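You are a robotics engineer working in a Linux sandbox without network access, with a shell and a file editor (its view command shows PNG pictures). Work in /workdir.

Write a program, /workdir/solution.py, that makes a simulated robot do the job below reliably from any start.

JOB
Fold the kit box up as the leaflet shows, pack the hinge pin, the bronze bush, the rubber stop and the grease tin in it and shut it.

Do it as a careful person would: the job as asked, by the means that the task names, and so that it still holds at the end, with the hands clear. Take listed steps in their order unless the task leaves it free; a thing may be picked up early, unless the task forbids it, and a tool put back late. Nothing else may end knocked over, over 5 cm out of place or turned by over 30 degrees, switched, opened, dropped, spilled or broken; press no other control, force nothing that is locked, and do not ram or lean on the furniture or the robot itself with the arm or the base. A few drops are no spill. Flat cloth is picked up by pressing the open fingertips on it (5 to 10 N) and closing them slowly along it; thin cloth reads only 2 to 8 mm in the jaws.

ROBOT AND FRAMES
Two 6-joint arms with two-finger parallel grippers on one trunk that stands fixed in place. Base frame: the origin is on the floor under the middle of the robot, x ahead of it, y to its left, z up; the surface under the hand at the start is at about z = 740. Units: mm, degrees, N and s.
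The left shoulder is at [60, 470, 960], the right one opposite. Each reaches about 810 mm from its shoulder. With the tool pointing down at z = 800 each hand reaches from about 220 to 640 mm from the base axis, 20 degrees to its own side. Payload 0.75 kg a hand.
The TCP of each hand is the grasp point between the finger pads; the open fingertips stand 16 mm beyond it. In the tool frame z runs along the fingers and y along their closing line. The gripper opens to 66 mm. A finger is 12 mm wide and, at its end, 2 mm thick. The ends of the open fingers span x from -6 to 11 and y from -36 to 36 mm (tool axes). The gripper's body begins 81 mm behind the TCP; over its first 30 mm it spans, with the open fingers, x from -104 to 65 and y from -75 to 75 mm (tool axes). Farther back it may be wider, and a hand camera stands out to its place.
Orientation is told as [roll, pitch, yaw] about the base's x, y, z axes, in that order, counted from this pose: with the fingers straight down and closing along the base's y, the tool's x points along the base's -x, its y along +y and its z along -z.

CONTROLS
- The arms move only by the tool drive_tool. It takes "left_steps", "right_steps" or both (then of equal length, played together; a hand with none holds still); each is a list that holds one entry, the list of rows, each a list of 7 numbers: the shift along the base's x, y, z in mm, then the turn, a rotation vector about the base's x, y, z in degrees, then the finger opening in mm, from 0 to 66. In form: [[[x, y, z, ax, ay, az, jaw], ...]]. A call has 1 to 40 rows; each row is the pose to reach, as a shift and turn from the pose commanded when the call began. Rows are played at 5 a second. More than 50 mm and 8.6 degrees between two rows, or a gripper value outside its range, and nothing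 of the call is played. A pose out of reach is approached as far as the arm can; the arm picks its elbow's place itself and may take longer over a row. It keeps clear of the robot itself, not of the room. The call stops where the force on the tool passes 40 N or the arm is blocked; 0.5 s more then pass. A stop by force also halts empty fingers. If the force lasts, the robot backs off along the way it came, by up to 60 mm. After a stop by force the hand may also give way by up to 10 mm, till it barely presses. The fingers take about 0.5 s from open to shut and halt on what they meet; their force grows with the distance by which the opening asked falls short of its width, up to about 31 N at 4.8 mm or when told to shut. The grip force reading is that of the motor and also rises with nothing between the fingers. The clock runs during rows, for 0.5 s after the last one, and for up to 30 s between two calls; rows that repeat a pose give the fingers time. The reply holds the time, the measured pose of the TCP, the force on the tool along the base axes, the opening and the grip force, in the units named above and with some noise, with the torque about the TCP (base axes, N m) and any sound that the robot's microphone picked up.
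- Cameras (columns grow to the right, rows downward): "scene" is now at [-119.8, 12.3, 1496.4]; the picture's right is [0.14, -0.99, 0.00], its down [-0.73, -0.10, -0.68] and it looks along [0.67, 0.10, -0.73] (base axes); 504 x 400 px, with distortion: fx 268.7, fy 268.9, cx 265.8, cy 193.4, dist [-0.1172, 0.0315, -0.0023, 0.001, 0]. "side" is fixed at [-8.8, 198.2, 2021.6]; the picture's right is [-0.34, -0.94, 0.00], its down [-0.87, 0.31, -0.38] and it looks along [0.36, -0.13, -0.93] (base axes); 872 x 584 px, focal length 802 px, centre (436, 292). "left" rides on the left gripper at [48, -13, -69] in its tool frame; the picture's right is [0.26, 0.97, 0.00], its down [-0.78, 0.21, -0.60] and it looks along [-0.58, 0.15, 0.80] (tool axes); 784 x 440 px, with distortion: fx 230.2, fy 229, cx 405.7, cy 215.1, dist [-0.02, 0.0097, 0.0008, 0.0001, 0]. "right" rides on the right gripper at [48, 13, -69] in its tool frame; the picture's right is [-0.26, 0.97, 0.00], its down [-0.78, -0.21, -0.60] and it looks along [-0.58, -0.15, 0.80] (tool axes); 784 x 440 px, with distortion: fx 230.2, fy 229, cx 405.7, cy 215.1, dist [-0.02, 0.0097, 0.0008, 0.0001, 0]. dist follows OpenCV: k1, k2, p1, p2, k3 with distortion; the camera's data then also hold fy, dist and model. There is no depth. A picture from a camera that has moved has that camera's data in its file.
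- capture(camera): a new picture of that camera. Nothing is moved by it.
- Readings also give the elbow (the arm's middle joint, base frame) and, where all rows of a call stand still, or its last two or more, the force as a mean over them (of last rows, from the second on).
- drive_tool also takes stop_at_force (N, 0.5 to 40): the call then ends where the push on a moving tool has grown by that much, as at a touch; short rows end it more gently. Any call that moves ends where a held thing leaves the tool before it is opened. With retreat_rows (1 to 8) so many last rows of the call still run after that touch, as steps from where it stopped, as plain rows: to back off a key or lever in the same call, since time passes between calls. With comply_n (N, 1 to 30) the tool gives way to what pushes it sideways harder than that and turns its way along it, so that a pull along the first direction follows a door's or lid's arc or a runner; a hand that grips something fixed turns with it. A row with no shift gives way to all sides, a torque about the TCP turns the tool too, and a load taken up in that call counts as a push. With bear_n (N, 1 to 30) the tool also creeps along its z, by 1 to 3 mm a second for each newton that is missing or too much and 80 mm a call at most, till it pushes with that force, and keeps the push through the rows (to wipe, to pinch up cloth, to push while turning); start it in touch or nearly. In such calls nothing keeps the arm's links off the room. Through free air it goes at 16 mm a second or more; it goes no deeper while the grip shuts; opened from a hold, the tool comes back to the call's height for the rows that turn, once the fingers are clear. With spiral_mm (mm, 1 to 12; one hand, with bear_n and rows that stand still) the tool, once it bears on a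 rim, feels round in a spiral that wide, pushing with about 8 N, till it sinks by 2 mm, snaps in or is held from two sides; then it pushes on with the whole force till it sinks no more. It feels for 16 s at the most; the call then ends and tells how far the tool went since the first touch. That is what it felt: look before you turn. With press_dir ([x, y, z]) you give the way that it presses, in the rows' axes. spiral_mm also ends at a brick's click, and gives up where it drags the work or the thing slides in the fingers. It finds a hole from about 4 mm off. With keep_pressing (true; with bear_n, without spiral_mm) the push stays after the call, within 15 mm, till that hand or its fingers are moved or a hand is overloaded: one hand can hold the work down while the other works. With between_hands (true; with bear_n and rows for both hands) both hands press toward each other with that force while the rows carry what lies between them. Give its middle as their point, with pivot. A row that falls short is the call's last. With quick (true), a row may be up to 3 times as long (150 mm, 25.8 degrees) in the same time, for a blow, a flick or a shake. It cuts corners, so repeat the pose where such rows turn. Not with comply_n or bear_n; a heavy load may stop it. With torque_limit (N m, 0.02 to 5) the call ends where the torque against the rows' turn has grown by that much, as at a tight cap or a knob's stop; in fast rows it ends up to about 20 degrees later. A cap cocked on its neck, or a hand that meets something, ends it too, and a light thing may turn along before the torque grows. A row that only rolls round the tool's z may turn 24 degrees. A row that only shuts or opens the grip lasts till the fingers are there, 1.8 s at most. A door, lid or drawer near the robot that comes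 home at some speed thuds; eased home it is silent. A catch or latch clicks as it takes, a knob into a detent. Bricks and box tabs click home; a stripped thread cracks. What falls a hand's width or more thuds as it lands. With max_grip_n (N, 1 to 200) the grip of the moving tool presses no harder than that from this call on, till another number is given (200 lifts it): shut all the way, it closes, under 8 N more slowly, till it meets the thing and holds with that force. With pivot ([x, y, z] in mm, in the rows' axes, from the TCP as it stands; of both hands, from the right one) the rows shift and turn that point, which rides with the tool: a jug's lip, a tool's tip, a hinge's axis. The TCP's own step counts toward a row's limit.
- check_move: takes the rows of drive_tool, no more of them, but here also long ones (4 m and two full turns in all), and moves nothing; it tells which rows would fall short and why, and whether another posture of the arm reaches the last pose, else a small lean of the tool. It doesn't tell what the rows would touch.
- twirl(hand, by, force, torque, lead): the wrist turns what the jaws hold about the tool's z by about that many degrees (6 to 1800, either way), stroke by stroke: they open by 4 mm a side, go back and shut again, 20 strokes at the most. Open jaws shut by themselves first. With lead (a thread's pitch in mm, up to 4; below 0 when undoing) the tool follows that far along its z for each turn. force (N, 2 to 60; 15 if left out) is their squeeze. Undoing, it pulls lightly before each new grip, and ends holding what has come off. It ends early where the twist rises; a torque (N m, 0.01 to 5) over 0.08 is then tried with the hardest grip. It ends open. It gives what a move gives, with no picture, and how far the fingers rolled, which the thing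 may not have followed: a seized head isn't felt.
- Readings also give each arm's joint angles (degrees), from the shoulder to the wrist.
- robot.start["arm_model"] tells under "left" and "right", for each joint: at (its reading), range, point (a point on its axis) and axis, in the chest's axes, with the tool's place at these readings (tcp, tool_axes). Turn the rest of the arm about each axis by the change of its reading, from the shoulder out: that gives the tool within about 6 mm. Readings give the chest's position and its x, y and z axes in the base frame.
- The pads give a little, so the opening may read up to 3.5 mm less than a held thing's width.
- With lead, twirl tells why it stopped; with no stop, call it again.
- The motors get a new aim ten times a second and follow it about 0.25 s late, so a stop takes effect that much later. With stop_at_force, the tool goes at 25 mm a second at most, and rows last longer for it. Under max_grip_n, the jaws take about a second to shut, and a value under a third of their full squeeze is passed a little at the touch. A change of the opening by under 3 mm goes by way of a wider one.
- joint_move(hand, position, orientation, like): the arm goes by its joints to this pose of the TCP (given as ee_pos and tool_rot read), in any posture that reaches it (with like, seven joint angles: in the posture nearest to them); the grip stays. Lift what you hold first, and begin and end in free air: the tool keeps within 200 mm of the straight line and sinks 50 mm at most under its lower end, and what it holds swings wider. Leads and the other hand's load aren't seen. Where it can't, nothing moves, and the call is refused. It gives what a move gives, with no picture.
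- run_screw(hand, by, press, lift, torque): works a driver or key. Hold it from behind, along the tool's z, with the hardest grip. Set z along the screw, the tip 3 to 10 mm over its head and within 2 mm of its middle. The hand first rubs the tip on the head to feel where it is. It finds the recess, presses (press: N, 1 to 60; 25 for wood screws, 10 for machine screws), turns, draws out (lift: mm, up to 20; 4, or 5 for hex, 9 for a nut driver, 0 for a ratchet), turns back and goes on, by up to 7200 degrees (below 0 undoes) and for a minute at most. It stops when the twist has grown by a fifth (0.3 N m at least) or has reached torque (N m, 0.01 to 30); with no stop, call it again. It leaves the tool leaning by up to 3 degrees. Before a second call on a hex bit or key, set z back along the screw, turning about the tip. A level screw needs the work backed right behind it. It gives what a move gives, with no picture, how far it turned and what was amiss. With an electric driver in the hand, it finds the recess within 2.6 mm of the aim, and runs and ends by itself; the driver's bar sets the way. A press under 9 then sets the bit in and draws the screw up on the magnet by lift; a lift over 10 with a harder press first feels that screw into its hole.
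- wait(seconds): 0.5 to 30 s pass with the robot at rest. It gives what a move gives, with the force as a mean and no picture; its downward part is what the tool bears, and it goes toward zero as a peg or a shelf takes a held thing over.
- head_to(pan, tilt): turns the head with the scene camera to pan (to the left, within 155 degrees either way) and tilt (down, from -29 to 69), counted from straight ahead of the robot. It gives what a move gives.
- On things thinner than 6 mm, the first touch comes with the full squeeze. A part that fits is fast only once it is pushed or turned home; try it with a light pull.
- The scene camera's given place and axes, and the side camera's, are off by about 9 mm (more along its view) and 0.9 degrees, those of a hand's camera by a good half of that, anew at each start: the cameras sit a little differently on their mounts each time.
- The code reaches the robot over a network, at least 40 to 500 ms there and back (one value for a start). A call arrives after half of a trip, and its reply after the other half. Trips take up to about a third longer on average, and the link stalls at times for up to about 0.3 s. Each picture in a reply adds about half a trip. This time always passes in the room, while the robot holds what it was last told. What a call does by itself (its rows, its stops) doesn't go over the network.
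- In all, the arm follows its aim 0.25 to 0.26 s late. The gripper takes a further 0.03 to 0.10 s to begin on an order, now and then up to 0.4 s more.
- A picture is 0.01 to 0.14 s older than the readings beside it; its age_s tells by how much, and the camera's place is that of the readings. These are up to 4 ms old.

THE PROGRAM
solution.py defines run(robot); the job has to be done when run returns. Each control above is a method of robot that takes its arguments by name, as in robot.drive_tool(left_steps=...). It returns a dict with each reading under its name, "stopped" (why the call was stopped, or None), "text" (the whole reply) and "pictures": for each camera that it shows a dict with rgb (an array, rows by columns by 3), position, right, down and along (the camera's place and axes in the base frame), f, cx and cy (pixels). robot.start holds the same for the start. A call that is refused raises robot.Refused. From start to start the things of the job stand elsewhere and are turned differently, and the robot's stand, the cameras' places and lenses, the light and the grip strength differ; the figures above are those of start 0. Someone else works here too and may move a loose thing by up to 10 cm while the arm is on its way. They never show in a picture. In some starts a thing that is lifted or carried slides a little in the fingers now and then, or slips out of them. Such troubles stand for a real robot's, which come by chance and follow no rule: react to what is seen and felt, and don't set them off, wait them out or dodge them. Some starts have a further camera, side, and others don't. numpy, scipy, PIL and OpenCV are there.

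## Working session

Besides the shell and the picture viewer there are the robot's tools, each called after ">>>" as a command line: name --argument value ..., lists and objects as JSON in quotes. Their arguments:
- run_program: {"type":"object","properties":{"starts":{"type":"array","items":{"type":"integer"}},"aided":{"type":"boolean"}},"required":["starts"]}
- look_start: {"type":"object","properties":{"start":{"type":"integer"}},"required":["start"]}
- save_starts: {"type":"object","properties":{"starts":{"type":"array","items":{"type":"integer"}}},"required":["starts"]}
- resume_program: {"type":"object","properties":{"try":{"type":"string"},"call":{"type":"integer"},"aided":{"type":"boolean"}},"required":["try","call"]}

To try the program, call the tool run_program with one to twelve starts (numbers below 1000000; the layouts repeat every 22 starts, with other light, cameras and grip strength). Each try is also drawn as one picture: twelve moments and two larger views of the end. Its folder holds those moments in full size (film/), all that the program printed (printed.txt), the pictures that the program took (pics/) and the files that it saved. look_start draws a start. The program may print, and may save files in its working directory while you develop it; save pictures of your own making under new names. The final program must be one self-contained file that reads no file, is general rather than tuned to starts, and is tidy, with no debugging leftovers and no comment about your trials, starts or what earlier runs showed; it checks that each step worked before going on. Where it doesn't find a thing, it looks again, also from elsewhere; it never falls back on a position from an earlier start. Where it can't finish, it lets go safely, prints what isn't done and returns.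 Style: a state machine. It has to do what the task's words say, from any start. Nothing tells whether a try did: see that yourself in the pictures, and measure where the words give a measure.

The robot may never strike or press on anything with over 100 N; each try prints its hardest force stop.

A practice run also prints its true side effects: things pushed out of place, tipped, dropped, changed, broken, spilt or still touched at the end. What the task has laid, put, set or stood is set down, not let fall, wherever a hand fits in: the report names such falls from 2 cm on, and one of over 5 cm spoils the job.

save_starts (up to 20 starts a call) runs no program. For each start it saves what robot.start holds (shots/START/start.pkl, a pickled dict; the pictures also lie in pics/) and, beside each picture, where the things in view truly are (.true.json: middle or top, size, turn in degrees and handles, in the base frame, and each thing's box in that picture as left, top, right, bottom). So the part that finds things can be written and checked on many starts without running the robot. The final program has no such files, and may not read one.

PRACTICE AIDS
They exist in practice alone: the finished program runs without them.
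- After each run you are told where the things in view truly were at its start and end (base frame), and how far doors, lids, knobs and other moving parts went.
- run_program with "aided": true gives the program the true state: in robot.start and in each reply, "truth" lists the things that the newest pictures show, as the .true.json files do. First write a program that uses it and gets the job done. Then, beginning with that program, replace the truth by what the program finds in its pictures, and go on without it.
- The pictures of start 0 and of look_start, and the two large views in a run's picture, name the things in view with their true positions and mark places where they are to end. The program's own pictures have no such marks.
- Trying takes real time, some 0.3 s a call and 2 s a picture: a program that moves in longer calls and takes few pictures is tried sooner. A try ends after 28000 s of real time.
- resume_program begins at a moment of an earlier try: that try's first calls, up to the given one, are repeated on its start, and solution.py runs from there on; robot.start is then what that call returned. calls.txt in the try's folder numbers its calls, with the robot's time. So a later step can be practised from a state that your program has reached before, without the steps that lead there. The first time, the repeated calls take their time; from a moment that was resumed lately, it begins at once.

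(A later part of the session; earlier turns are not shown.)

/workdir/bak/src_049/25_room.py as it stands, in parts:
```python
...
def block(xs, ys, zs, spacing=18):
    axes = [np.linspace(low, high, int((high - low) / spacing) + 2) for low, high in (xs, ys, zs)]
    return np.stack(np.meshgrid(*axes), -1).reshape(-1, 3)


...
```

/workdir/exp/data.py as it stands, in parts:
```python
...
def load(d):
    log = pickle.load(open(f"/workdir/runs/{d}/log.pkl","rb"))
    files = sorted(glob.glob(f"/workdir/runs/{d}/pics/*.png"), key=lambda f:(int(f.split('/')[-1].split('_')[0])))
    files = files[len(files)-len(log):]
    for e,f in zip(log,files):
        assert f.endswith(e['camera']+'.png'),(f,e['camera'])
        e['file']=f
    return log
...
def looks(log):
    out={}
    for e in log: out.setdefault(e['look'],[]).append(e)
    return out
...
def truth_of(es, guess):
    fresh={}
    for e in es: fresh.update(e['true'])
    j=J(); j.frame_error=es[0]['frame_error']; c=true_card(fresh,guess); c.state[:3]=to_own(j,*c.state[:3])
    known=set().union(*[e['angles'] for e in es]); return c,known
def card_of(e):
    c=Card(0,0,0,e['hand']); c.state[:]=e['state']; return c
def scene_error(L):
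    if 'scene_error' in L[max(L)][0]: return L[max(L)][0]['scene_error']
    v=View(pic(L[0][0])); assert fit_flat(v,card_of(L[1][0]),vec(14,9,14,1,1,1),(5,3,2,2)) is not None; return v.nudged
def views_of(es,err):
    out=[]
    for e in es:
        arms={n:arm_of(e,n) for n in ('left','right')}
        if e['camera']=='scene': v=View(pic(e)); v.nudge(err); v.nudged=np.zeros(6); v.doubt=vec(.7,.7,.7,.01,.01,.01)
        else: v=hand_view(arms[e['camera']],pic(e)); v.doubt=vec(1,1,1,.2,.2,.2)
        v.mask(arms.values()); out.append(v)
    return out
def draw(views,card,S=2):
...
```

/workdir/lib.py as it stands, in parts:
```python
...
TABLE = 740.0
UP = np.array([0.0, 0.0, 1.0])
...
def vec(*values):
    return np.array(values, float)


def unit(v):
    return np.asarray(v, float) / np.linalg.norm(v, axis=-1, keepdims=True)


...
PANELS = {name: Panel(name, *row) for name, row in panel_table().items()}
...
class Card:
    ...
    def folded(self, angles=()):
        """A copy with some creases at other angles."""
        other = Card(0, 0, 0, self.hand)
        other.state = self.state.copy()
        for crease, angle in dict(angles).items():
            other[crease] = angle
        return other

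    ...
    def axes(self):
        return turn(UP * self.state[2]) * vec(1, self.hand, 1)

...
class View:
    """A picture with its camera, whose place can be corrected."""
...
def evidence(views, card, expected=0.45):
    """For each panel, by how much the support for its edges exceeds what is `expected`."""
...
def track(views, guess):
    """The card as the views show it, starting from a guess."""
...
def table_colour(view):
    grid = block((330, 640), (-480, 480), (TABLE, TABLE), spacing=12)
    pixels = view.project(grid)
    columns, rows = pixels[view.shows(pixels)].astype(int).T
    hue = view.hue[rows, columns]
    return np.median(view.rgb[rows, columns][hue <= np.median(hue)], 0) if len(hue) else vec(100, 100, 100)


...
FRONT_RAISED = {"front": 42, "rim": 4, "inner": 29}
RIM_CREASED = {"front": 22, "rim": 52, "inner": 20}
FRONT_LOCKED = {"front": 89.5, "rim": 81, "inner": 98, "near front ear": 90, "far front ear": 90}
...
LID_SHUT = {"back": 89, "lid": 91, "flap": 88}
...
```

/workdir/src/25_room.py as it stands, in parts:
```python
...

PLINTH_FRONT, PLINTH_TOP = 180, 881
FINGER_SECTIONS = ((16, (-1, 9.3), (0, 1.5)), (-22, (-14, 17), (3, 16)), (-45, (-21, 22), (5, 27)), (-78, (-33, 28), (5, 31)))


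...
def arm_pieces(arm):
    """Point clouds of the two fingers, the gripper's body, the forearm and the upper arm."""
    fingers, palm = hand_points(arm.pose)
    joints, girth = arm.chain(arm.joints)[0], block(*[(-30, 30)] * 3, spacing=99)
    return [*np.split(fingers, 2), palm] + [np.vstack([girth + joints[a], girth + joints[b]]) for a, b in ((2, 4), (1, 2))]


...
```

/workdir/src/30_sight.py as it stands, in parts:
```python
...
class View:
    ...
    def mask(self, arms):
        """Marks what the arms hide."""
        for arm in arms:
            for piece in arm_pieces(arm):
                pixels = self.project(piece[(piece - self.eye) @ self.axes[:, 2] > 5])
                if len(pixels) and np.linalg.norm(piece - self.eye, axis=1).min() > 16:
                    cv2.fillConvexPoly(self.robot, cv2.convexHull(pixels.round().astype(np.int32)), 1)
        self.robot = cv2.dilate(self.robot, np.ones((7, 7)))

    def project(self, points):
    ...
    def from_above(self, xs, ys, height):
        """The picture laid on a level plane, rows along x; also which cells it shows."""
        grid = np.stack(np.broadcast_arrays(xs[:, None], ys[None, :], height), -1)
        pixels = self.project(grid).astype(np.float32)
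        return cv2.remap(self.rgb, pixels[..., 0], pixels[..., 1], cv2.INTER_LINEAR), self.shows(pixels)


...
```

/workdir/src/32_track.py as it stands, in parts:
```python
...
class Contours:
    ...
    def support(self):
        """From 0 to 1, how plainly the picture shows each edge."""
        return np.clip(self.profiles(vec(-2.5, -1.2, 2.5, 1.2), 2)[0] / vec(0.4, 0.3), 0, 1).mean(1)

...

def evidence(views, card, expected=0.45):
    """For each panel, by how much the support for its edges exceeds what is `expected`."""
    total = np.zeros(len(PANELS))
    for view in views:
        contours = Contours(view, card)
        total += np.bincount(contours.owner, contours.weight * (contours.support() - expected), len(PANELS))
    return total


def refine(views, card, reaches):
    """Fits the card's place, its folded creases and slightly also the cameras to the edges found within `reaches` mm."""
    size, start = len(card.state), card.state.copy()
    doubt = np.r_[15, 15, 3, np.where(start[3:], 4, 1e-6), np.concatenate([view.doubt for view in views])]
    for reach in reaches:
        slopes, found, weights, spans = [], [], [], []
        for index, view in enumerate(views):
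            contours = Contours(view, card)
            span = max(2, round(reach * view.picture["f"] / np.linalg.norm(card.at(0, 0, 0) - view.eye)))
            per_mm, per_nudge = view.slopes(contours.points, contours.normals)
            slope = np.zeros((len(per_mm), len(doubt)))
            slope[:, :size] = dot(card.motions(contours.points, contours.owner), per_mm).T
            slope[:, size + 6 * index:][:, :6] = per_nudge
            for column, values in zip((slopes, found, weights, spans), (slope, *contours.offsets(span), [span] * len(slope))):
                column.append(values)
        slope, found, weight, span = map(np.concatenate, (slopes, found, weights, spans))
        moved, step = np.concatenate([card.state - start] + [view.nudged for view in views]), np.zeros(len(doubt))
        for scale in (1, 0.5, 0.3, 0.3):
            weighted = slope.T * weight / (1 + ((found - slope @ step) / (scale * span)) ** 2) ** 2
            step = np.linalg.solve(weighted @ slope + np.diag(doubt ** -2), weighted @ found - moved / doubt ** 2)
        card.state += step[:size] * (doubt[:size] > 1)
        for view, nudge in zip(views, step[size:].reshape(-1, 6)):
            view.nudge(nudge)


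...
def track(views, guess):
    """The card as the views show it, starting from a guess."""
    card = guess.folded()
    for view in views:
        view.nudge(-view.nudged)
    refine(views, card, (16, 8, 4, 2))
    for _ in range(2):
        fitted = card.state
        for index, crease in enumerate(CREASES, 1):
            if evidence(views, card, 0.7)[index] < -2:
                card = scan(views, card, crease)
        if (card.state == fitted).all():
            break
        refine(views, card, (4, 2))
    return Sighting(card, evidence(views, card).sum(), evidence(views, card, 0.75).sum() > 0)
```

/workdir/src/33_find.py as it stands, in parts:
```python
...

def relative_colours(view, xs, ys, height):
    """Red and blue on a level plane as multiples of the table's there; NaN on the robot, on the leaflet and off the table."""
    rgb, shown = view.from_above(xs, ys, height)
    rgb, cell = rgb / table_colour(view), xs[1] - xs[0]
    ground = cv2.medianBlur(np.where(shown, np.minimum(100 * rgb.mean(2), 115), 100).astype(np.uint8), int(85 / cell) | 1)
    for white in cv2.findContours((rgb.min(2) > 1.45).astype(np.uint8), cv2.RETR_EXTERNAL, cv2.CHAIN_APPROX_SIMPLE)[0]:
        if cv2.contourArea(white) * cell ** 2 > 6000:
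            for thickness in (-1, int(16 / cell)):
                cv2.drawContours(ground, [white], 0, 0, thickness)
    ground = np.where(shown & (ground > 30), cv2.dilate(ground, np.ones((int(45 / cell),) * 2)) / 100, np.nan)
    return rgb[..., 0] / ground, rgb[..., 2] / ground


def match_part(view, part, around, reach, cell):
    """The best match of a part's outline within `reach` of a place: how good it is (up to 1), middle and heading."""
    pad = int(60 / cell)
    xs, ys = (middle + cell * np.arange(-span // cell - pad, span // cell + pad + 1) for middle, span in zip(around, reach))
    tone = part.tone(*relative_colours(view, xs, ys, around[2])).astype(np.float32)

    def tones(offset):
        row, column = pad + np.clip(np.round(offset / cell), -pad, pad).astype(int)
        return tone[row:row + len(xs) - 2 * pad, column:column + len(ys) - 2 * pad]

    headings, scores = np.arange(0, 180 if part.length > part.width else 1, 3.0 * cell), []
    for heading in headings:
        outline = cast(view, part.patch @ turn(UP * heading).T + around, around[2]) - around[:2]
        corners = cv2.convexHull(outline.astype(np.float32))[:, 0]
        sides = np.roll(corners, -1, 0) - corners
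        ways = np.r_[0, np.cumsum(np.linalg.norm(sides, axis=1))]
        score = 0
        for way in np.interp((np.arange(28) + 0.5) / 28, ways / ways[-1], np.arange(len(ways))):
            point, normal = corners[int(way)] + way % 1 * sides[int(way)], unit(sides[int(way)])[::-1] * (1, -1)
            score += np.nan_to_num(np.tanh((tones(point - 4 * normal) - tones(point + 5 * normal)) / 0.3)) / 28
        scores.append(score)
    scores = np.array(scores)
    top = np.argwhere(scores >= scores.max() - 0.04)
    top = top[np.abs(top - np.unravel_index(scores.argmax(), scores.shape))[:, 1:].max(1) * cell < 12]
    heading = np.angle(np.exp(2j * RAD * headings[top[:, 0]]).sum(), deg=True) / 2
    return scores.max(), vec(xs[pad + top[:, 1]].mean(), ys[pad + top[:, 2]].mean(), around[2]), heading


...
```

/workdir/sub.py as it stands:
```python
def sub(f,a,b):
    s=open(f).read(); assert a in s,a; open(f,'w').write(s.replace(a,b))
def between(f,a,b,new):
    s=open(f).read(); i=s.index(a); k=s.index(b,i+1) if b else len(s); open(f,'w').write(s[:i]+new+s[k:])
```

View /workdir/runs/052_start27/film.png

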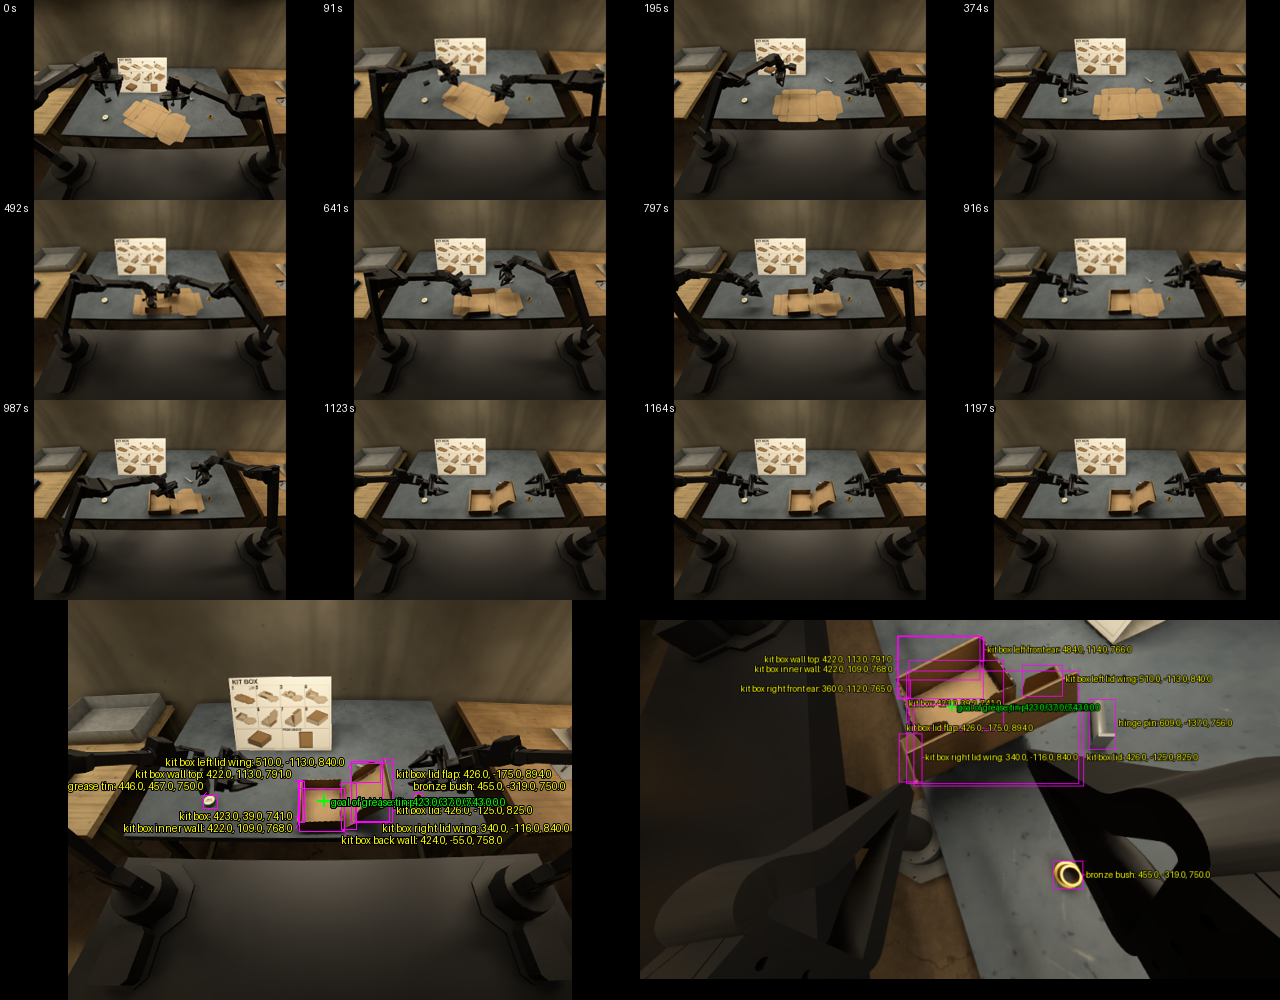

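```bash
cd /workdir && cat exp/data.py exp/t1.py exp/t2.py exp/mont.py; sed -n 585,603p runs/052_start27/calls.txt | cut -c1-220
```

```text
import pickle, glob, numpy as np, cv2, sys
sys.path.insert(0,'/workdir')
from lib import *
def load(d):
    log = pickle.load(open(f"/workdir/runs/{d}/log.pkl","rb"))
    files = sorted(glob.glob(f"/workdir/runs/{d}/pics/*.png"), key=lambda f:(int(f.split('/')[-1].split('_')[0])))
    files = files[len(files)-len(log):]
    for e,f in zip(log,files):
        assert f.endswith(e['camera']+'.png'),(f,e['camera'])
        e['file']=f
    return log
def pic(e): return dict(e['data'], rgb=cv2.imread(e['file'])[...,::-1].copy())
def arm_of(e,name):
    a=Arm.__new__(Arm); a.name=name; a.side=1 if name=='left' else -1; a.shoulder=vec(60,470*a.side,960)
    a.joints,a.opening,a.errors,a.mount_error,a.mount=e['arms'][name]; return a
def looks(log):
    out={}
    for e in log: out.setdefault(e['look'],[]).append(e)
    return out
if __name__=='__main__':
    for k,es in looks(load(sys.argv[1])).items(): print(k,es[0]['tag'],''.join(e['camera'][0] for e in es),end=' | ')
class J: pass
def truth_of(es, guess):
    fresh={}
    for e in es: fresh.update(e['true'])
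    j=J(); j.frame_error=es[0]['frame_error']; c=true_card(fresh,guess); c.state[:3]=to_own(j,*c.state[:3])
    known=set().union(*[e['angles'] for e in es]); return c,known
def card_of(e):
    c=Card(0,0,0,e['hand']); c.state[:]=e['state']; return c
def scene_error(L):
    if 'scene_error' in L[max(L)][0]: return L[max(L)][0]['scene_error']
    v=View(pic(L[0][0])); assert fit_flat(v,card_of(L[1][0]),vec(14,9,14,1,1,1),(5,3,2,2)) is not None; return v.nudged
def views_of(es,err):
    out=[]
    for e in es:
        arms={n:arm_of(e,n) for n in ('left','right')}
        if e['camera']=='scene': v=View(pic(e)); v.nudge(err); v.nudged=np.zeros(6); v.doubt=vec(.7,.7,.7,.01,.01,.01)
        else: v=hand_view(arms[e['camera']],pic(e)); v.doubt=vec(1,1,1,.2,.2,.2)
        v.mask(arms.values()); out.append(v)
    return out
def draw(views,card,S=2):
    row=[]
    for v in views:
        c=Contours(v,card); sup=c.support(); scene=v.light.shape[1]<600
        x0,y0,k=(166,140,3) if scene else (100,0,1)
        im=v.picture['rgb'][...,::-1].copy(); im[v.robot>0,0]=120
        im=cv2.resize(im[y0:y0+360//k,x0:x0+600//k],None,fx=k*S,fy=k*S,interpolation=cv2.INTER_CUBIC)
        for p,s,n in zip(c.pixels,sup,c.sense[:,0]):
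            cv2.circle(im,tuple(int(x) for x in ((p-(x0,y0)+.5)*k*S-.5).round()),1,(0,0,255) if s<.45 else (255,255,0) if n else (0,255,0),-1)
        row.append(im if scene else im[::-1,::-1])
    return np.hstack(row+[row[0]*0]*(3-len(row)))
from data import *
L=looks(load(sys.argv[1])); err=scene_error(L); print(err); rows=[]
for k in map(int,sys.argv[2:]):
    c,known=truth_of(L[k],card_of(L[k][0])); vs=views_of(L[k],err); t=time.time(); print(evidence(vs,c),time.time()-t); rows.append(draw(vs,c,1))
cv2.imwrite('/workdir/pics/m.png',np.vstack(rows))
from data import *
def expect(tag,i):
    t=tag[:-1]; nf={'ne':'near','fa':'far'}.get(t[:2])
    if t=='frwalo': return [{}, dict(front=42,rim=4,inner=29), dict(front=22,rim=52,inner=20), dict(front=90,rim=81,inner=98)][i]
    if t=='lish': return [{}, dict(back=90,lid=65), dict(back=89,lid=91,flap=88)][i]
    if i>=0: return {}
    if t[2:]=='silo': return {nf+' side':22}
    if t[2:]=='wilo': return {nf+' wing':22}
    if t=='inlo': return dict(inner=10)
    if t=='fllo': return dict(flap=22)
    if t[2:]=='siup': return {nf+' side':84,nf+' front ear':-30,nf+' back ear':-30}
    if t[2:]=='baea': return {nf+' back ear':96}
    if t[2:]=='frea': return {nf+' front ear':87}
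    if t[2:]=='wiin': return {nf+' wing':97}
    if t=='bawaup': return dict(back=44,lid=.1,flap=52)
    return {}
for d in sys.argv[1:]:
    L=looks(load(d)); err=scene_error(L); card=card_of(L[1][0]); P=[]; print('###',d)
    for k in sorted(L)[1:]:
        es=L[k]; tag=es[0]['tag'] or 'xx'
        if es[0]['camera']!='scene': continue
        same=[q for q in L if L[q][0]['tag']==es[0]['tag']]; ex=expect(tag,-1 if k==same[-1] else same.index(k))
        tr,known=truth_of(es,card); vs=views_of(es,err); t=time.time()
        if np.abs(tr.state[:3]-card.state[:3]).max()>14: card.state[:3]=es[0]['state'][:3]
        R=[track(vs,g) for g in [card]+([card.folded(ex)] if ex else [])]
        card=max(R,key=lambda r:r[1])[0]; P.append(card.state[:3]-tr.state[:3])
        bad=' '.join(f"{n}:{card[n]:.0f}/{tr[n]:.0f}" for n in sorted(known) if abs(card[n]-tr[n])>2.5)
        if bad or np.abs(P[-1]).max()>1.5: print(k,tag,P[-1],[round(r[1]) for r in R],f"{time.time()-t:.1f}s",bad)
    print(np.mean(P,0),np.std(P,0))
from data import *
L=looks(load(sys.argv[1])); rows=[]
for k in map(int,sys.argv[2:]):
    row=[]
    for cam in ('scene','left','right'):
        e=[e for e in L[k] if e['camera']==cam]
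        im=np.zeros((360,600,3),np.uint8)
        if e:
            im=cv2.imread(e[0]['file'])
            im=cv2.resize(im[140:260,166:366],(600,360),interpolation=cv2.INTER_CUBIC) if cam=='scene' else im[0:360,100:700][::-1,::-1]
        row.append(im)
    rows.append(np.hstack(row))
cv2.imwrite('/workdir/pics/m.png',np.vstack(rows))
585 1096.7 s capture
586 1096.9 s capture
587 1102.9 s drive_tool
588 1103.0 s capture
589 1104.8 s drive_tool
590 1106.6 s drive_tool
591 1107.4 s drive_tool
592 1109.1 s drive_tool
593 1110.3 s drive_tool
594 1113.0 s drive_tool
595 1115.6 s drive_tool
596 1118.3 s drive_tool
597 1121.6 s drive_tool
598 1122.4 s joint_move
599 1123.3 s joint_move
600 1123.4 s capture
601 1123.6 s capture
602 1123.7 s capture
603 1127.5 s drive_tool
```

```bash
cd /workdir/exp && cat > t5.py <<'E'
from data import *
L=looks(load(sys.argv[1])); err=scene_error(L); rows=[]
for k in map(int,sys.argv[2:]):
    vs=views_of(L[k],err); g=card_of(L[k][0]); tr,_=truth_of(L[k],g); s=track(vs,g)
    print(k,L[k][0]['tag'],'guess',g.state.round(),'\n got',s.card.state.round(),'\n true',tr.state.round()); print(evidence(vs,s.card).round(),evidence(vs,tr).round())
    rows.append(draw(vs,s.card,1))
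cv2.imwrite('/workdir/pics/m.png',np.vstack(rows))
E
python3 data.py 052_start23; echo; python3 t5.py 052_start23 18 21
```

```text
0 cafo0 s | 1 cafo0 l | 2 cafo0 l | 3 cafo0 l | 4 cafo0 l | 5 cafo0 l | 6 cafo0 l | 7 cafo0 l | 8 cafo0 r | 9 cafo0 r | 10 cafo0 r | 11 cafo0 r | 12 cafo0 r | 13 cafo0 r | 14 cafo0 r | 15 cafo0 ss | 16 cafo0 slr | 17 bowire0 slr | 18 bowire0 slr | 19 fasilo0 sl | 20 fasilo0 slr | 21 fasilo1 sl | 22 fasilo1 slr | 23 inlo0 sl | 24 inlo0 slr | 25 fawilo0 sr | 26 fawilo0 slr | 27 fawilo1 sr | 28 fawilo1 slr | 29 newilo0 sr | 30 newilo0 slr | 31 fllo0 sr | 32 fllo0 slr | 33 nesiup0 srl | 34 nesiup0 slr | 35 nesiup1 srl | 36 nesiup1 slr | 37 end0 s | 
18 bowire0 guess [412.  54.   2.   0.   0.   0.   0.   0.   0.  34.   0.   0.   0.   0.   0.   0.   0.] 
 got [410.  60.   2.   0.   0.   0.   0.   0.   0.  46.  -6.  -7.   0.   0.   0.   0.   0.] 
 true [409.  60.   2.   0.   0.   0.  -0.  -0.   0.  34.   0.   0.   0.   0.   0.   0.   0.]
[ 0.  1.  1. 59. -2.  4. 49. 16.  0. -2. 34. 33. 10. 19. 25.] [ 0.  1.  1. 59. -0.  4. 49. -2.  0. -2. 33. 33. 10. 18. 24.]
21 fasilo1 guess [411.  60.   4.   0.   0.   0.   0.   0.   0.  44.  -4.  -7.   0.   8.   0.   0.   0.] 
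 got [411.  59.   4.   0.   0.   0.   0.   0.   0.  56.  -5.  -7.   0.  10.   0.   0.   0.] 
 true [410.  60.   4.   0.   0.   0.   0.  -0.   0.  44.  -4.  -7.   0.  10.   0.   0.   0.]
[ 0. -1.  0. 15. -1.  1. 26. -5.  0.  0.  7. 24. 16. 10. 16.] [  0.   0.   0.  15.  -1.   1.  26. -11.  -2.  -2.   7.  24.  16.  10.  16.]
```

View /workdir/pics/m.png

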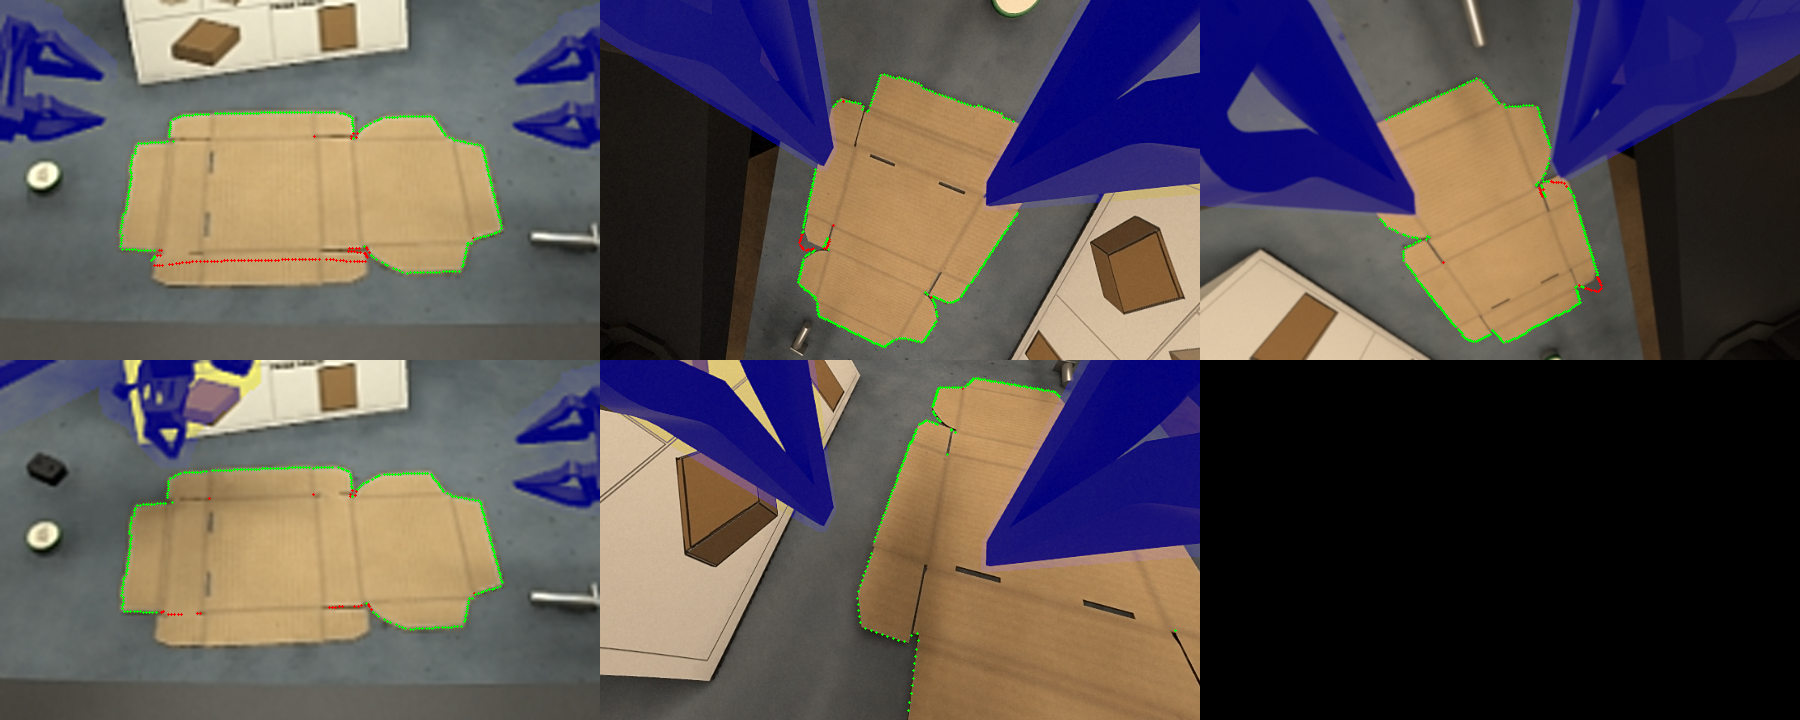

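```bash
cd /workdir/exp && python3 t5.py 052_start23 16 | cut -c1-150; cd ..; python3 - <<'E'
import json,glob,cv2,numpy as np
ims=[]
for s in range(22):
    f=glob.glob(f'shots/{s}/pics/*scene.png')[0]; ims.append(cv2.resize(cv2.imread(f)[40:280,110:400],(290,240)))
ims+= [ims[0]*0]*2
cv2.imwrite('pics/all.png',np.vstack([np.hstack(ims[i:i+6]) for i in range(0,24,6)]))
print({t['name'] for f in glob.glob('shots/*/pics/*.true.json') for t in (lambda j: j if isinstance(j,list) else j.get('things',[]))(json.load(open(f)))})
E
```

```text
16 cafo0 guess [337.  96.   1.   0.   0.   0.   0.   0.   0.   0.   0.   0.   0.   0.   0.   0.   0.] 
 got [337.  96.   1.   0.   0.   0.   0.   0.   0.   0.   0.   0.   0.   0.   0.   0.   0.] 
 true [337.  96.   1.  -0.  -0.   0.   0.   0.   0.   0.  -0.   0.   0.   0.  -0.   0.   0.]
[ 0.  1.  1. 65. -0.  4. 57.  1.  2. 10. 18. 34. 23. 19. 36.] [ 0.  1.  1. 65. -0.  4. 57.  2.  2. 10. 18. 34. 23. 19. 36.]
{'kit box left lid wing', 'kit box wall top', 'kit box lid flap', 'kit box right front ear', 'bronze bush', 'kit box back wall', 'kit box right lid wing', 'kit box inside', 'kit box right side', 'kit box left back ear', 'kit box front wall', 'kit box inner wall', 'grease tin', 'kit box left front ear', 'kit box right back ear', 'kit box', 'kit box lid', 'rubber stop', 'hinge pin', 'kit box left side'}
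```

View /workdir/pics/all.png

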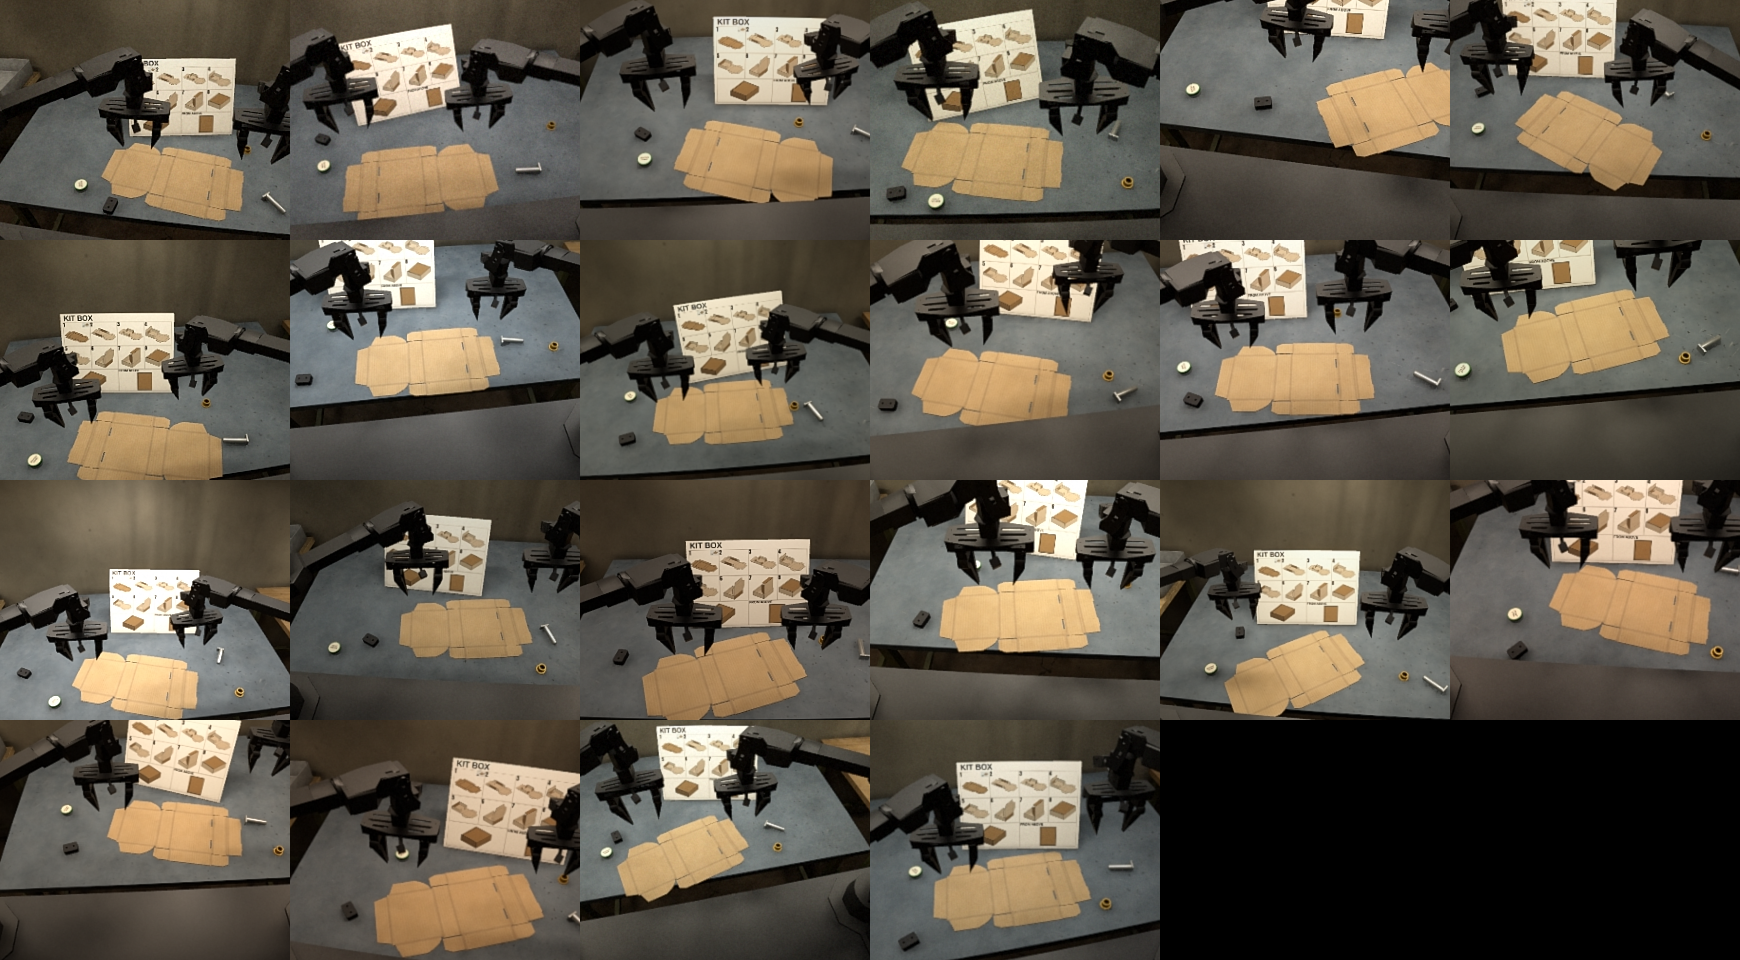

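View /workdir/pics/m.png

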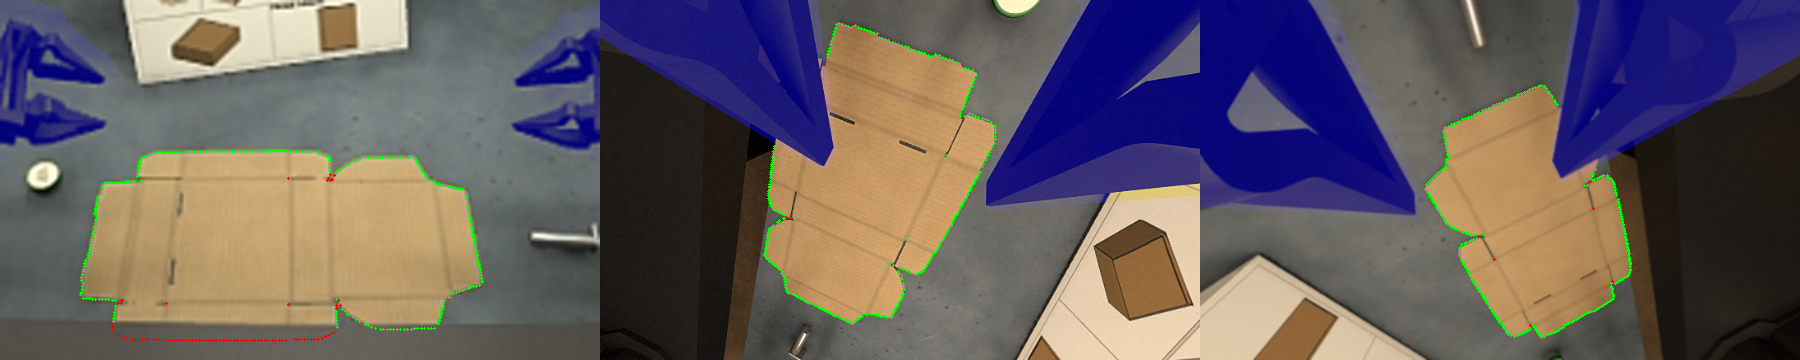

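```bash
cd /workdir/exp && cat > t6.py <<'E'
from data import *
import os
for d in sorted(os.listdir('../runs')):
    if d[:3] not in ('050','051','052'): continue
    try: log=pickle.load(open(f'../runs/{d}/log.pkl','rb'))
    except: continue
    fs=sorted(glob.glob(f'../runs/{d}/pics/*scene.png')); f=[f for f in fs if not f.split('/')[-1].startswith('000')][0]
    import json; data=json.load(open(f[:-4]+'.json')) if os.path.exists(f[:-4]+'.json') else None
    e=[e for e in log if e['camera']=='scene'][0]
    v=View(dict(e['data'],rgb=cv2.imread(f)[...,::-1]))
    white=((v.rgb/table_colour(v)).min(2)>1.45).astype(np.uint8)
    c=max(cv2.findContours(white,cv2.RETR_EXTERNAL,cv2.CHAIN_APPROX_SIMPLE)[0],key=cv2.contourArea)
    q=cv2.approxPolyDP(cv2.convexHull(c),6,True)[:,0].astype(float)
    p=v.picture; K=np.array([[p['f'],0,p['cx']],[0,p['fy'],p['cy']],[0,0,1]])
    r=np.c_[cv2.undistortPoints(q[:,None],K,np.array(p['dist']))[:,0],np.ones(len(q))]@v.axes.T
    o=np.argsort(-q[:,1]); foot=v.eye+r[o[:2]]*(TABLE-v.eye[2])/r[o[:2],2:]; foot=foot[np.argsort(foot[:,1])]
    a=unit(foot[1]-foot[0]); top=r[o[-2:]]; top=top[np.argsort(top[:,1])]
    # top corners: same width
    w=np.linalg.norm(foot[1]-foot[0]); t=top/-top[:,2:]; drop=w/np.linalg.norm(t[1]-t[0]); tp=v.eye+t*drop
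    back=np.cross(a,UP)@(tp.mean(0)-foot.mean(0)); h=tp[0,2]-TABLE
    parts={}
    for e in log[:3]: parts.update({k:t['centre'] for k,t in e['true'].items() if 'kit' not in k})
    def dist(p):
        s=np.clip((p-foot[0])@a,0,w); return np.linalg.norm((p-foot[0]-s*a)[:2])
    print(d,len(q),foot[:,:2].round().ravel(),f"w{w:.0f} back{back:.0f} h{h:.0f}",min([(round(dist(np.array(p))),k) for k,p in parts.items()],default=None))
E
python3 t6.py
```

```text
050_start0 4 [ 730. -175.  664.  234.] w415 back149 h252 (96, 'leaflet')
050_start16 4 [682. -98. 666. 317.] w415 back137 h258 (63, 'leaflet')
050_start2 4 [ 648. -388.  662.   29.] w418 back139 h265 (131, 'bronze bush')
050_start21 4 [ 606. -365.  682.   48.] w420 back145 h260 (80, 'leaflet')
050_start32 4 [689. -63. 714. 354.] w418 back141 h266 (74, 'leaflet')
050_start5 4 [740.  12. 763. 425.] w413 back144 h252 (150, 'rubber stop')
051_start22 4 [ 739. -201.  676.  215.] w421 back144 h259 (90, 'leaflet')
051_start24 4 [ 653. -380.  662.   40.] w420 back142 h263 (134, 'bronze bush')
051_start27 4 [703.  16. 707. 423.] w407 back145 h249 (107, 'rubber stop')
051_start29 4 [709. -64. 734. 348.] w412 back138 h255 (85, 'leaflet')
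051_start33 4 [687. -55. 672. 361.] w417 back134 h263 (73, 'leaflet')
051_start36 4 [ 692. -240.  686.  172.] w412 back130 h261 (84, 'grease tin')
051_start38 4 [ 658. -111.  639.  303.] w414 back130 h265 (99, 'rubber stop')
051_start43 4 [ 594. -333.  663.   64.] w403 back138 h250 (176, 'hinge pin')
052_start22 4 [ 738. -201.  675.  215.] w421 back144 h259 (90, 'leaflet')
052_start23 4 [ 687. -161.  616.  238.] w405 back141 h254 (159, 'rubber stop')
052_start27 4 [702.  16. 707. 423.] w407 back145 h249 (106, 'rubber stop')
052_start32 4 [693. -64. 725. 356.] w421 back129 h267 (67, 'leaflet')
```

```bash
cd /workdir && cp -r src bak/src_052 && python3 - <<'E'
from sub import *
# --- tracker
f='src/32_track.py'
between(f,'def evidence(','def refine(','''def evidence(views, card, expected=0.45):
    """For each view and panel, by how much the support for its edges exceeds what is `expected`."""
    return np.array([np.bincount(contours.owner, contours.weight * (contours.support() - expected), len(PANELS))
                     for contours in (Contours(view, card) for view in views)])


''')
sub(f,"if evidence(views, card, 0.7)[index] < -2:","if guess[crease] and np.minimum(evidence(views, card, 0.7)[:, index], 0).sum() < -2:")
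sub(f,'"""The card as the views show it, starting from a guess."""','"""The card as the views show it, starting from a guess; creases that are untouched in the guess stay flat."""')
# --- plinth
sub('src/25_room.py',"PLINTH_FRONT, PLINTH_TOP = 180, 881\n","PLINTH_FRONT, PLINTH_TOP = 180, 881\nPLINTH = block((0, PLINTH_FRONT - 5), (-500, 500), (PLINTH_TOP, PLINTH_TOP), spacing=50)\n")
between('src/30_sight.py','        """Marks what the arms hide."""','        self.robot = cv2.dilate','''        """Marks what the robot itself hides."""
        for piece in [PLINTH] + [piece for arm in arms for piece in arm_pieces(arm)]:
            pixels = self.project(piece[(piece - self.eye) @ self.axes[:, 2] > 5])
            if len(pixels) and np.linalg.norm(piece - self.eye, axis=1).min() > 16:
                cv2.fillConvexPoly(self.robot, cv2.convexHull(pixels.round().astype(np.int32)), 1)
''')
# --- leaflet
f='src/33_find.py'
between(f,'def relative_colours(','def match_part(','''def paper(rgb, cell):
    """The cells that belong to a large white sheet; `rgb` is in multiples of the table's colour."""
    sheet = np.zeros(rgb.shape[:2], np.uint8)
    for white in cv2.findContours((rgb.min(2) > 1.45).astype(np.uint8), cv2.RETR_EXTERNAL, cv2.CHAIN_APPROX_SIMPLE)[0]:
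        if cv2.contourArea(white) * cell ** 2 > 6000:
            for thickness in (-1, int(16 / cell)):
                cv2.drawContours(sheet, [white], 0, 1, thickness)
    return sheet > 0


def find_leaflet(view):
    """Points on the leaflet, which leans back from its foot."""
    xs, ys = np.arange(450, 1100, 4.0), np.arange(-700, 700, 4.0)
    sheet = paper(view.from_above(xs, ys, TABLE)[0] / table_colour(view), 4)
    foot = np.stack(np.broadcast_arrays(xs[sheet.argmax(0)], ys, TABLE), 1)[sheet.any(0)][::4]
    return np.vstack([foot + height * vec(0.53, 0, 1) for height in range(0, 260, 15)])


def relative_colours(view, xs, ys, height):
    """Red and blue on a level plane as multiples of the table's there; NaN on the robot, on the leaflet and off the table."""
    rgb, shown = view.from_above(xs, ys, height)
    rgb, cell = rgb / table_colour(view), xs[1] - xs[0]
    ground = cv2.medianBlur(np.where(shown, np.minimum(100 * rgb.mean(2), 115), 100).astype(np.uint8), int(85 / cell) | 1)
    ground[paper(rgb, cell)] = 0
    ground = np.where(shown & (ground > 30), cv2.dilate(ground, np.ones((int(45 / cell),) * 2)) / 100, np.nan)
    return rgb[..., 0] / ground, rgb[..., 2] / ground


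''')
E
./build.sh; cd exp; cat > t2.py <<'E'
from data import *
def expect(tag,i):
    t=tag[:-1]; nf={'ne':'near','fa':'far'}.get(t[:2])
    if t=='frwalo': return [{}, FRONT_RAISED, RIM_CREASED, FRONT_LOCKED][i]
    if t=='lish': return [{}, dict(back=90,lid=65), LID_SHUT][i]
    if i>=0: return {}
    if t[2:]=='silo': return {nf+' side':19}
    if t[2:]=='wilo': return {nf+' wing':21}
    if t=='inlo': return dict(inner=12)
    if t=='fllo': return dict(flap=21)
    if t[2:]=='siup': return {nf+' side':82,nf+' front ear':-30,nf+' back ear':-30}
    if t[2:]=='baea': return {nf+' back ear':97}
    if t[2:]=='frea': return {nf+' front ear':87}
    if t[2:]=='wiin': return {nf+' wing':97}
    if t=='bawaup': return dict(back=44,lid=1,flap=52)
    return {}
for d in sys.argv[1:]:
    L=looks(load(d)); err=scene_error(L); ks=[k for k in sorted(L) if L[k][0]['frame_error'] and L[k][0]['camera']=='scene' and len(L[k])>1]; card=card_of(L[ks[0]][0]); P=[]; T=[]; print('###',d); last=card.folded()
    for k in ks:
        es=L[k]; tag=es[0]['tag'] or 'xx'
        same=[q for q in ks if L[q][0]['tag']==es[0]['tag']]; ex=expect(tag,-1 if k==same[-1] else same.index(k))
        tr,known=truth_of(es,last); last=tr; vs=views_of(es,err); t=time.time()
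        if np.abs(tr.state[:3]-card.state[:3]).max()>14: card.state[:3]=es[0]['state'][:3]
        R=[track(vs,g) for g in [card]+([card.folded(ex)] if ex else [])]; T.append(time.time()-t)
        card=max(R,key=lambda r:r[1])[0]; P.append(card.state[:3]-tr.state[:3])
        bad=' '.join(f"{n}:{card[n]:.0f}/{tr[n]:.0f}" for n in sorted(known) if abs(card[n]-tr[n])>4)
        if bad or np.abs(P[-1]).max()>2.5: print(k,tag,P[-1],[round(r[1]) for r in R],f"{T[-1]:.1f}s",bad)
    print(np.mean(P,0),np.std(P,0),f"time {sum(T):.0f} max {max(T):.1f}")
E
export OMP_NUM_THREADS=1; (python3 t2.py 052_start23 052_start27 > /tmp/a.txt 2>&1 &  python3 t2.py 052_start22 052_start32 > /tmp/b.txt 2>&1; wait); cat /tmp/a.txt /tmp/b.txt
```

```text
### 052_start23
[ 0.6  0.1 -0. ] [0.4 0.5 0.1] time 7 max 2.3
### 052_start27
29 inlo0 [0.  0.8 0.2] [92] 0.1s far side:20/25
39 fasiup0 [-0.7  0.3  0.1] [189] 1.6s near wing:28/23
43 fabaea0 [-0.1  0.4  0.1] [215] 0.2s inner:15/10
47 fafrea0 [-0.1 -0.   0.1] [209] 0.8s inner:15/10
51 frwalo0 [-0.2  0.1  0.1] [131, 129] 1.2s front:28/22 inner:49/21 rim:20/54
63 hipipa3 [1.  0.1 0.2] [275] 0.3s inner:95/99 lid:5/0
64 hipipa4 [ 0.9 -0.1  0.2] [281] 0.3s inner:94/99 lid:5/0
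65 hipipa5 [ 0.8 -0.   0.2] [273] 0.3s inner:94/99 lid:5/0
66 hipipa6 [0.8 0.1 0.2] [275] 0.3s inner:94/99 lid:5/0
[0.3 0.3 0.2] [0.5 0.6 0.1] time 32 max 4.1
### 052_start22
43 fasiup0 [-1.4 -0.  -0.2] [216] 0.2s near wing:29/25
47 fabaea0 [-0.8  0.1  0. ] [245] 0.2s inner:12/8
56 frwalo0 [-1.   1.1 -0. ] [349, 330] 1.5s inner:116/99 near front ear:85/90 rim:58/80
57 newiin0 [-1.1 -0.5 -0.1] [210] 0.2s rim:61/80
58 newiin0 [-1.   1.  -0.1] [337, 342] 1.1s inner:115/99 near front ear:85/90 rim:61/80
59 fawiin0 [-1.2  0.3 -0.3] [209] 1.2s rim:62/80
60 fawiin0 [-1.1  0.7 -0.1] [330, 330] 1.2s inner:114/99 near front ear:85/90 rim:64/80
61 bawaup0 [-0.9  0.1 -0.2] [208] 0.3s inner:114/99 near front ear:85/90 rim:64/80
62 bawaup0 [-1.9 18.  -0. ] [140, 291] 6.1s inner:114/98 near front ear:84/90 rim:64/81
64 hipipa0 [-1.9 18.   0. ] [289] 0.3s inner:114/98 near front ear:84/90 rim:65/81
66 brbupa0 [-2.1 17.7  0. ] [287] 0.3s inner:114/98 near front ear:83/90 rim:65/81
68 rustpa0 [-2.1 17.9  0. ] [280] 1.8s inner:113/98 near front ear:84/90 rim:66/81
70 grtipa0 [-2.1 17.9  0. ] [281] 1.1s inner:113/98 near front ear:85/90 rim:66/81
71 lish0 [-1.7 16.8 -0.6] [158] 0.2s inner:113/98 near front ear:84/90 rim:67/81
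72 lish0 [-2.2  0.4  0.6] [8, 44] 3.7s front:99/90 inner:113/98 near front ear:82/90 rim:68/81
73 lish0 [-0.9 -2.3 -0. ] [111, 140] 6.4s flap:124/86 front:94/90 inner:124/98 rim:68/81
[-1.1  2.  -0.1] [0.5 5.8 0.1] time 48 max 6.4
### 052_start32
50 frwalo0 [ 0.6  0.5 -0. ] [325, 310] 1.5s far front ear:83/90 inner:113/98 rim:58/81
51 newiin0 [-0.9  0.  -0.1] [193] 0.2s rim:62/81
52 newiin0 [0.4 0.8 0.1] [320, 322] 1.1s far front ear:83/90 inner:112/98 near front ear:84/90 rim:63/81
53 fawiin0 [-1.7  1.2 -0.1] [196] 0.2s rim:65/81
54 fawiin0 [-0.1  0.4  0. ] [301, 301] 1.1s far front ear:83/90 inner:108/98 near front ear:83/90 rim:66/81
55 bawaup0 [-0.9 -0.4  0. ] [180] 0.8s far front ear:83/90 inner:112/98 near front ear:83/90 rim:66/81
56 bawaup0 [-0.6  0.3 -0. ] [154, 291] 3.3s far front ear:83/90 inner:108/98 near front ear:83/90 rim:64/82
58 hipipa0 [-0.5  0.2 -0. ] [292] 0.3s far front ear:83/90 inner:107/98 near front ear:83/90 rim:65/82
60 brbupa0 [-0.6 -0.  -0.1] [289] 0.3s far front ear:83/90 inner:106/98 near front ear:83/90 rim:66/82
62 rustpa0 [-0.2  0.3  0.1] [285] 0.3s far front ear:83/90 inner:105/98 near front ear:83/90 rim:67/82
64 grtipa0 [-0.1  0.4  0.1] [262] 0.3s far front ear:83/90 inner:105/98 near front ear:83/90 rim:68/82
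65 lish0 [0.5 1.6 0.3] [136] 0.2s far front ear:82/90 inner:105/98 near front ear:83/90 rim:68/82
66 lish0 [-1.6  0.6  0.1] [19, 46] 3.3s far front ear:82/90 inner:105/98 near front ear:82/90 rim:68/82
67 lish0 [ 0.7  0.4 -0. ] [118, 269] 4.8s far front ear:85/90 inner:105/98 near back ear:97/90 near front ear:84/90 rim:68/82
[-0.2  0.   0. ] [0.6 0.6 0.1] time 31 max 4.8
```

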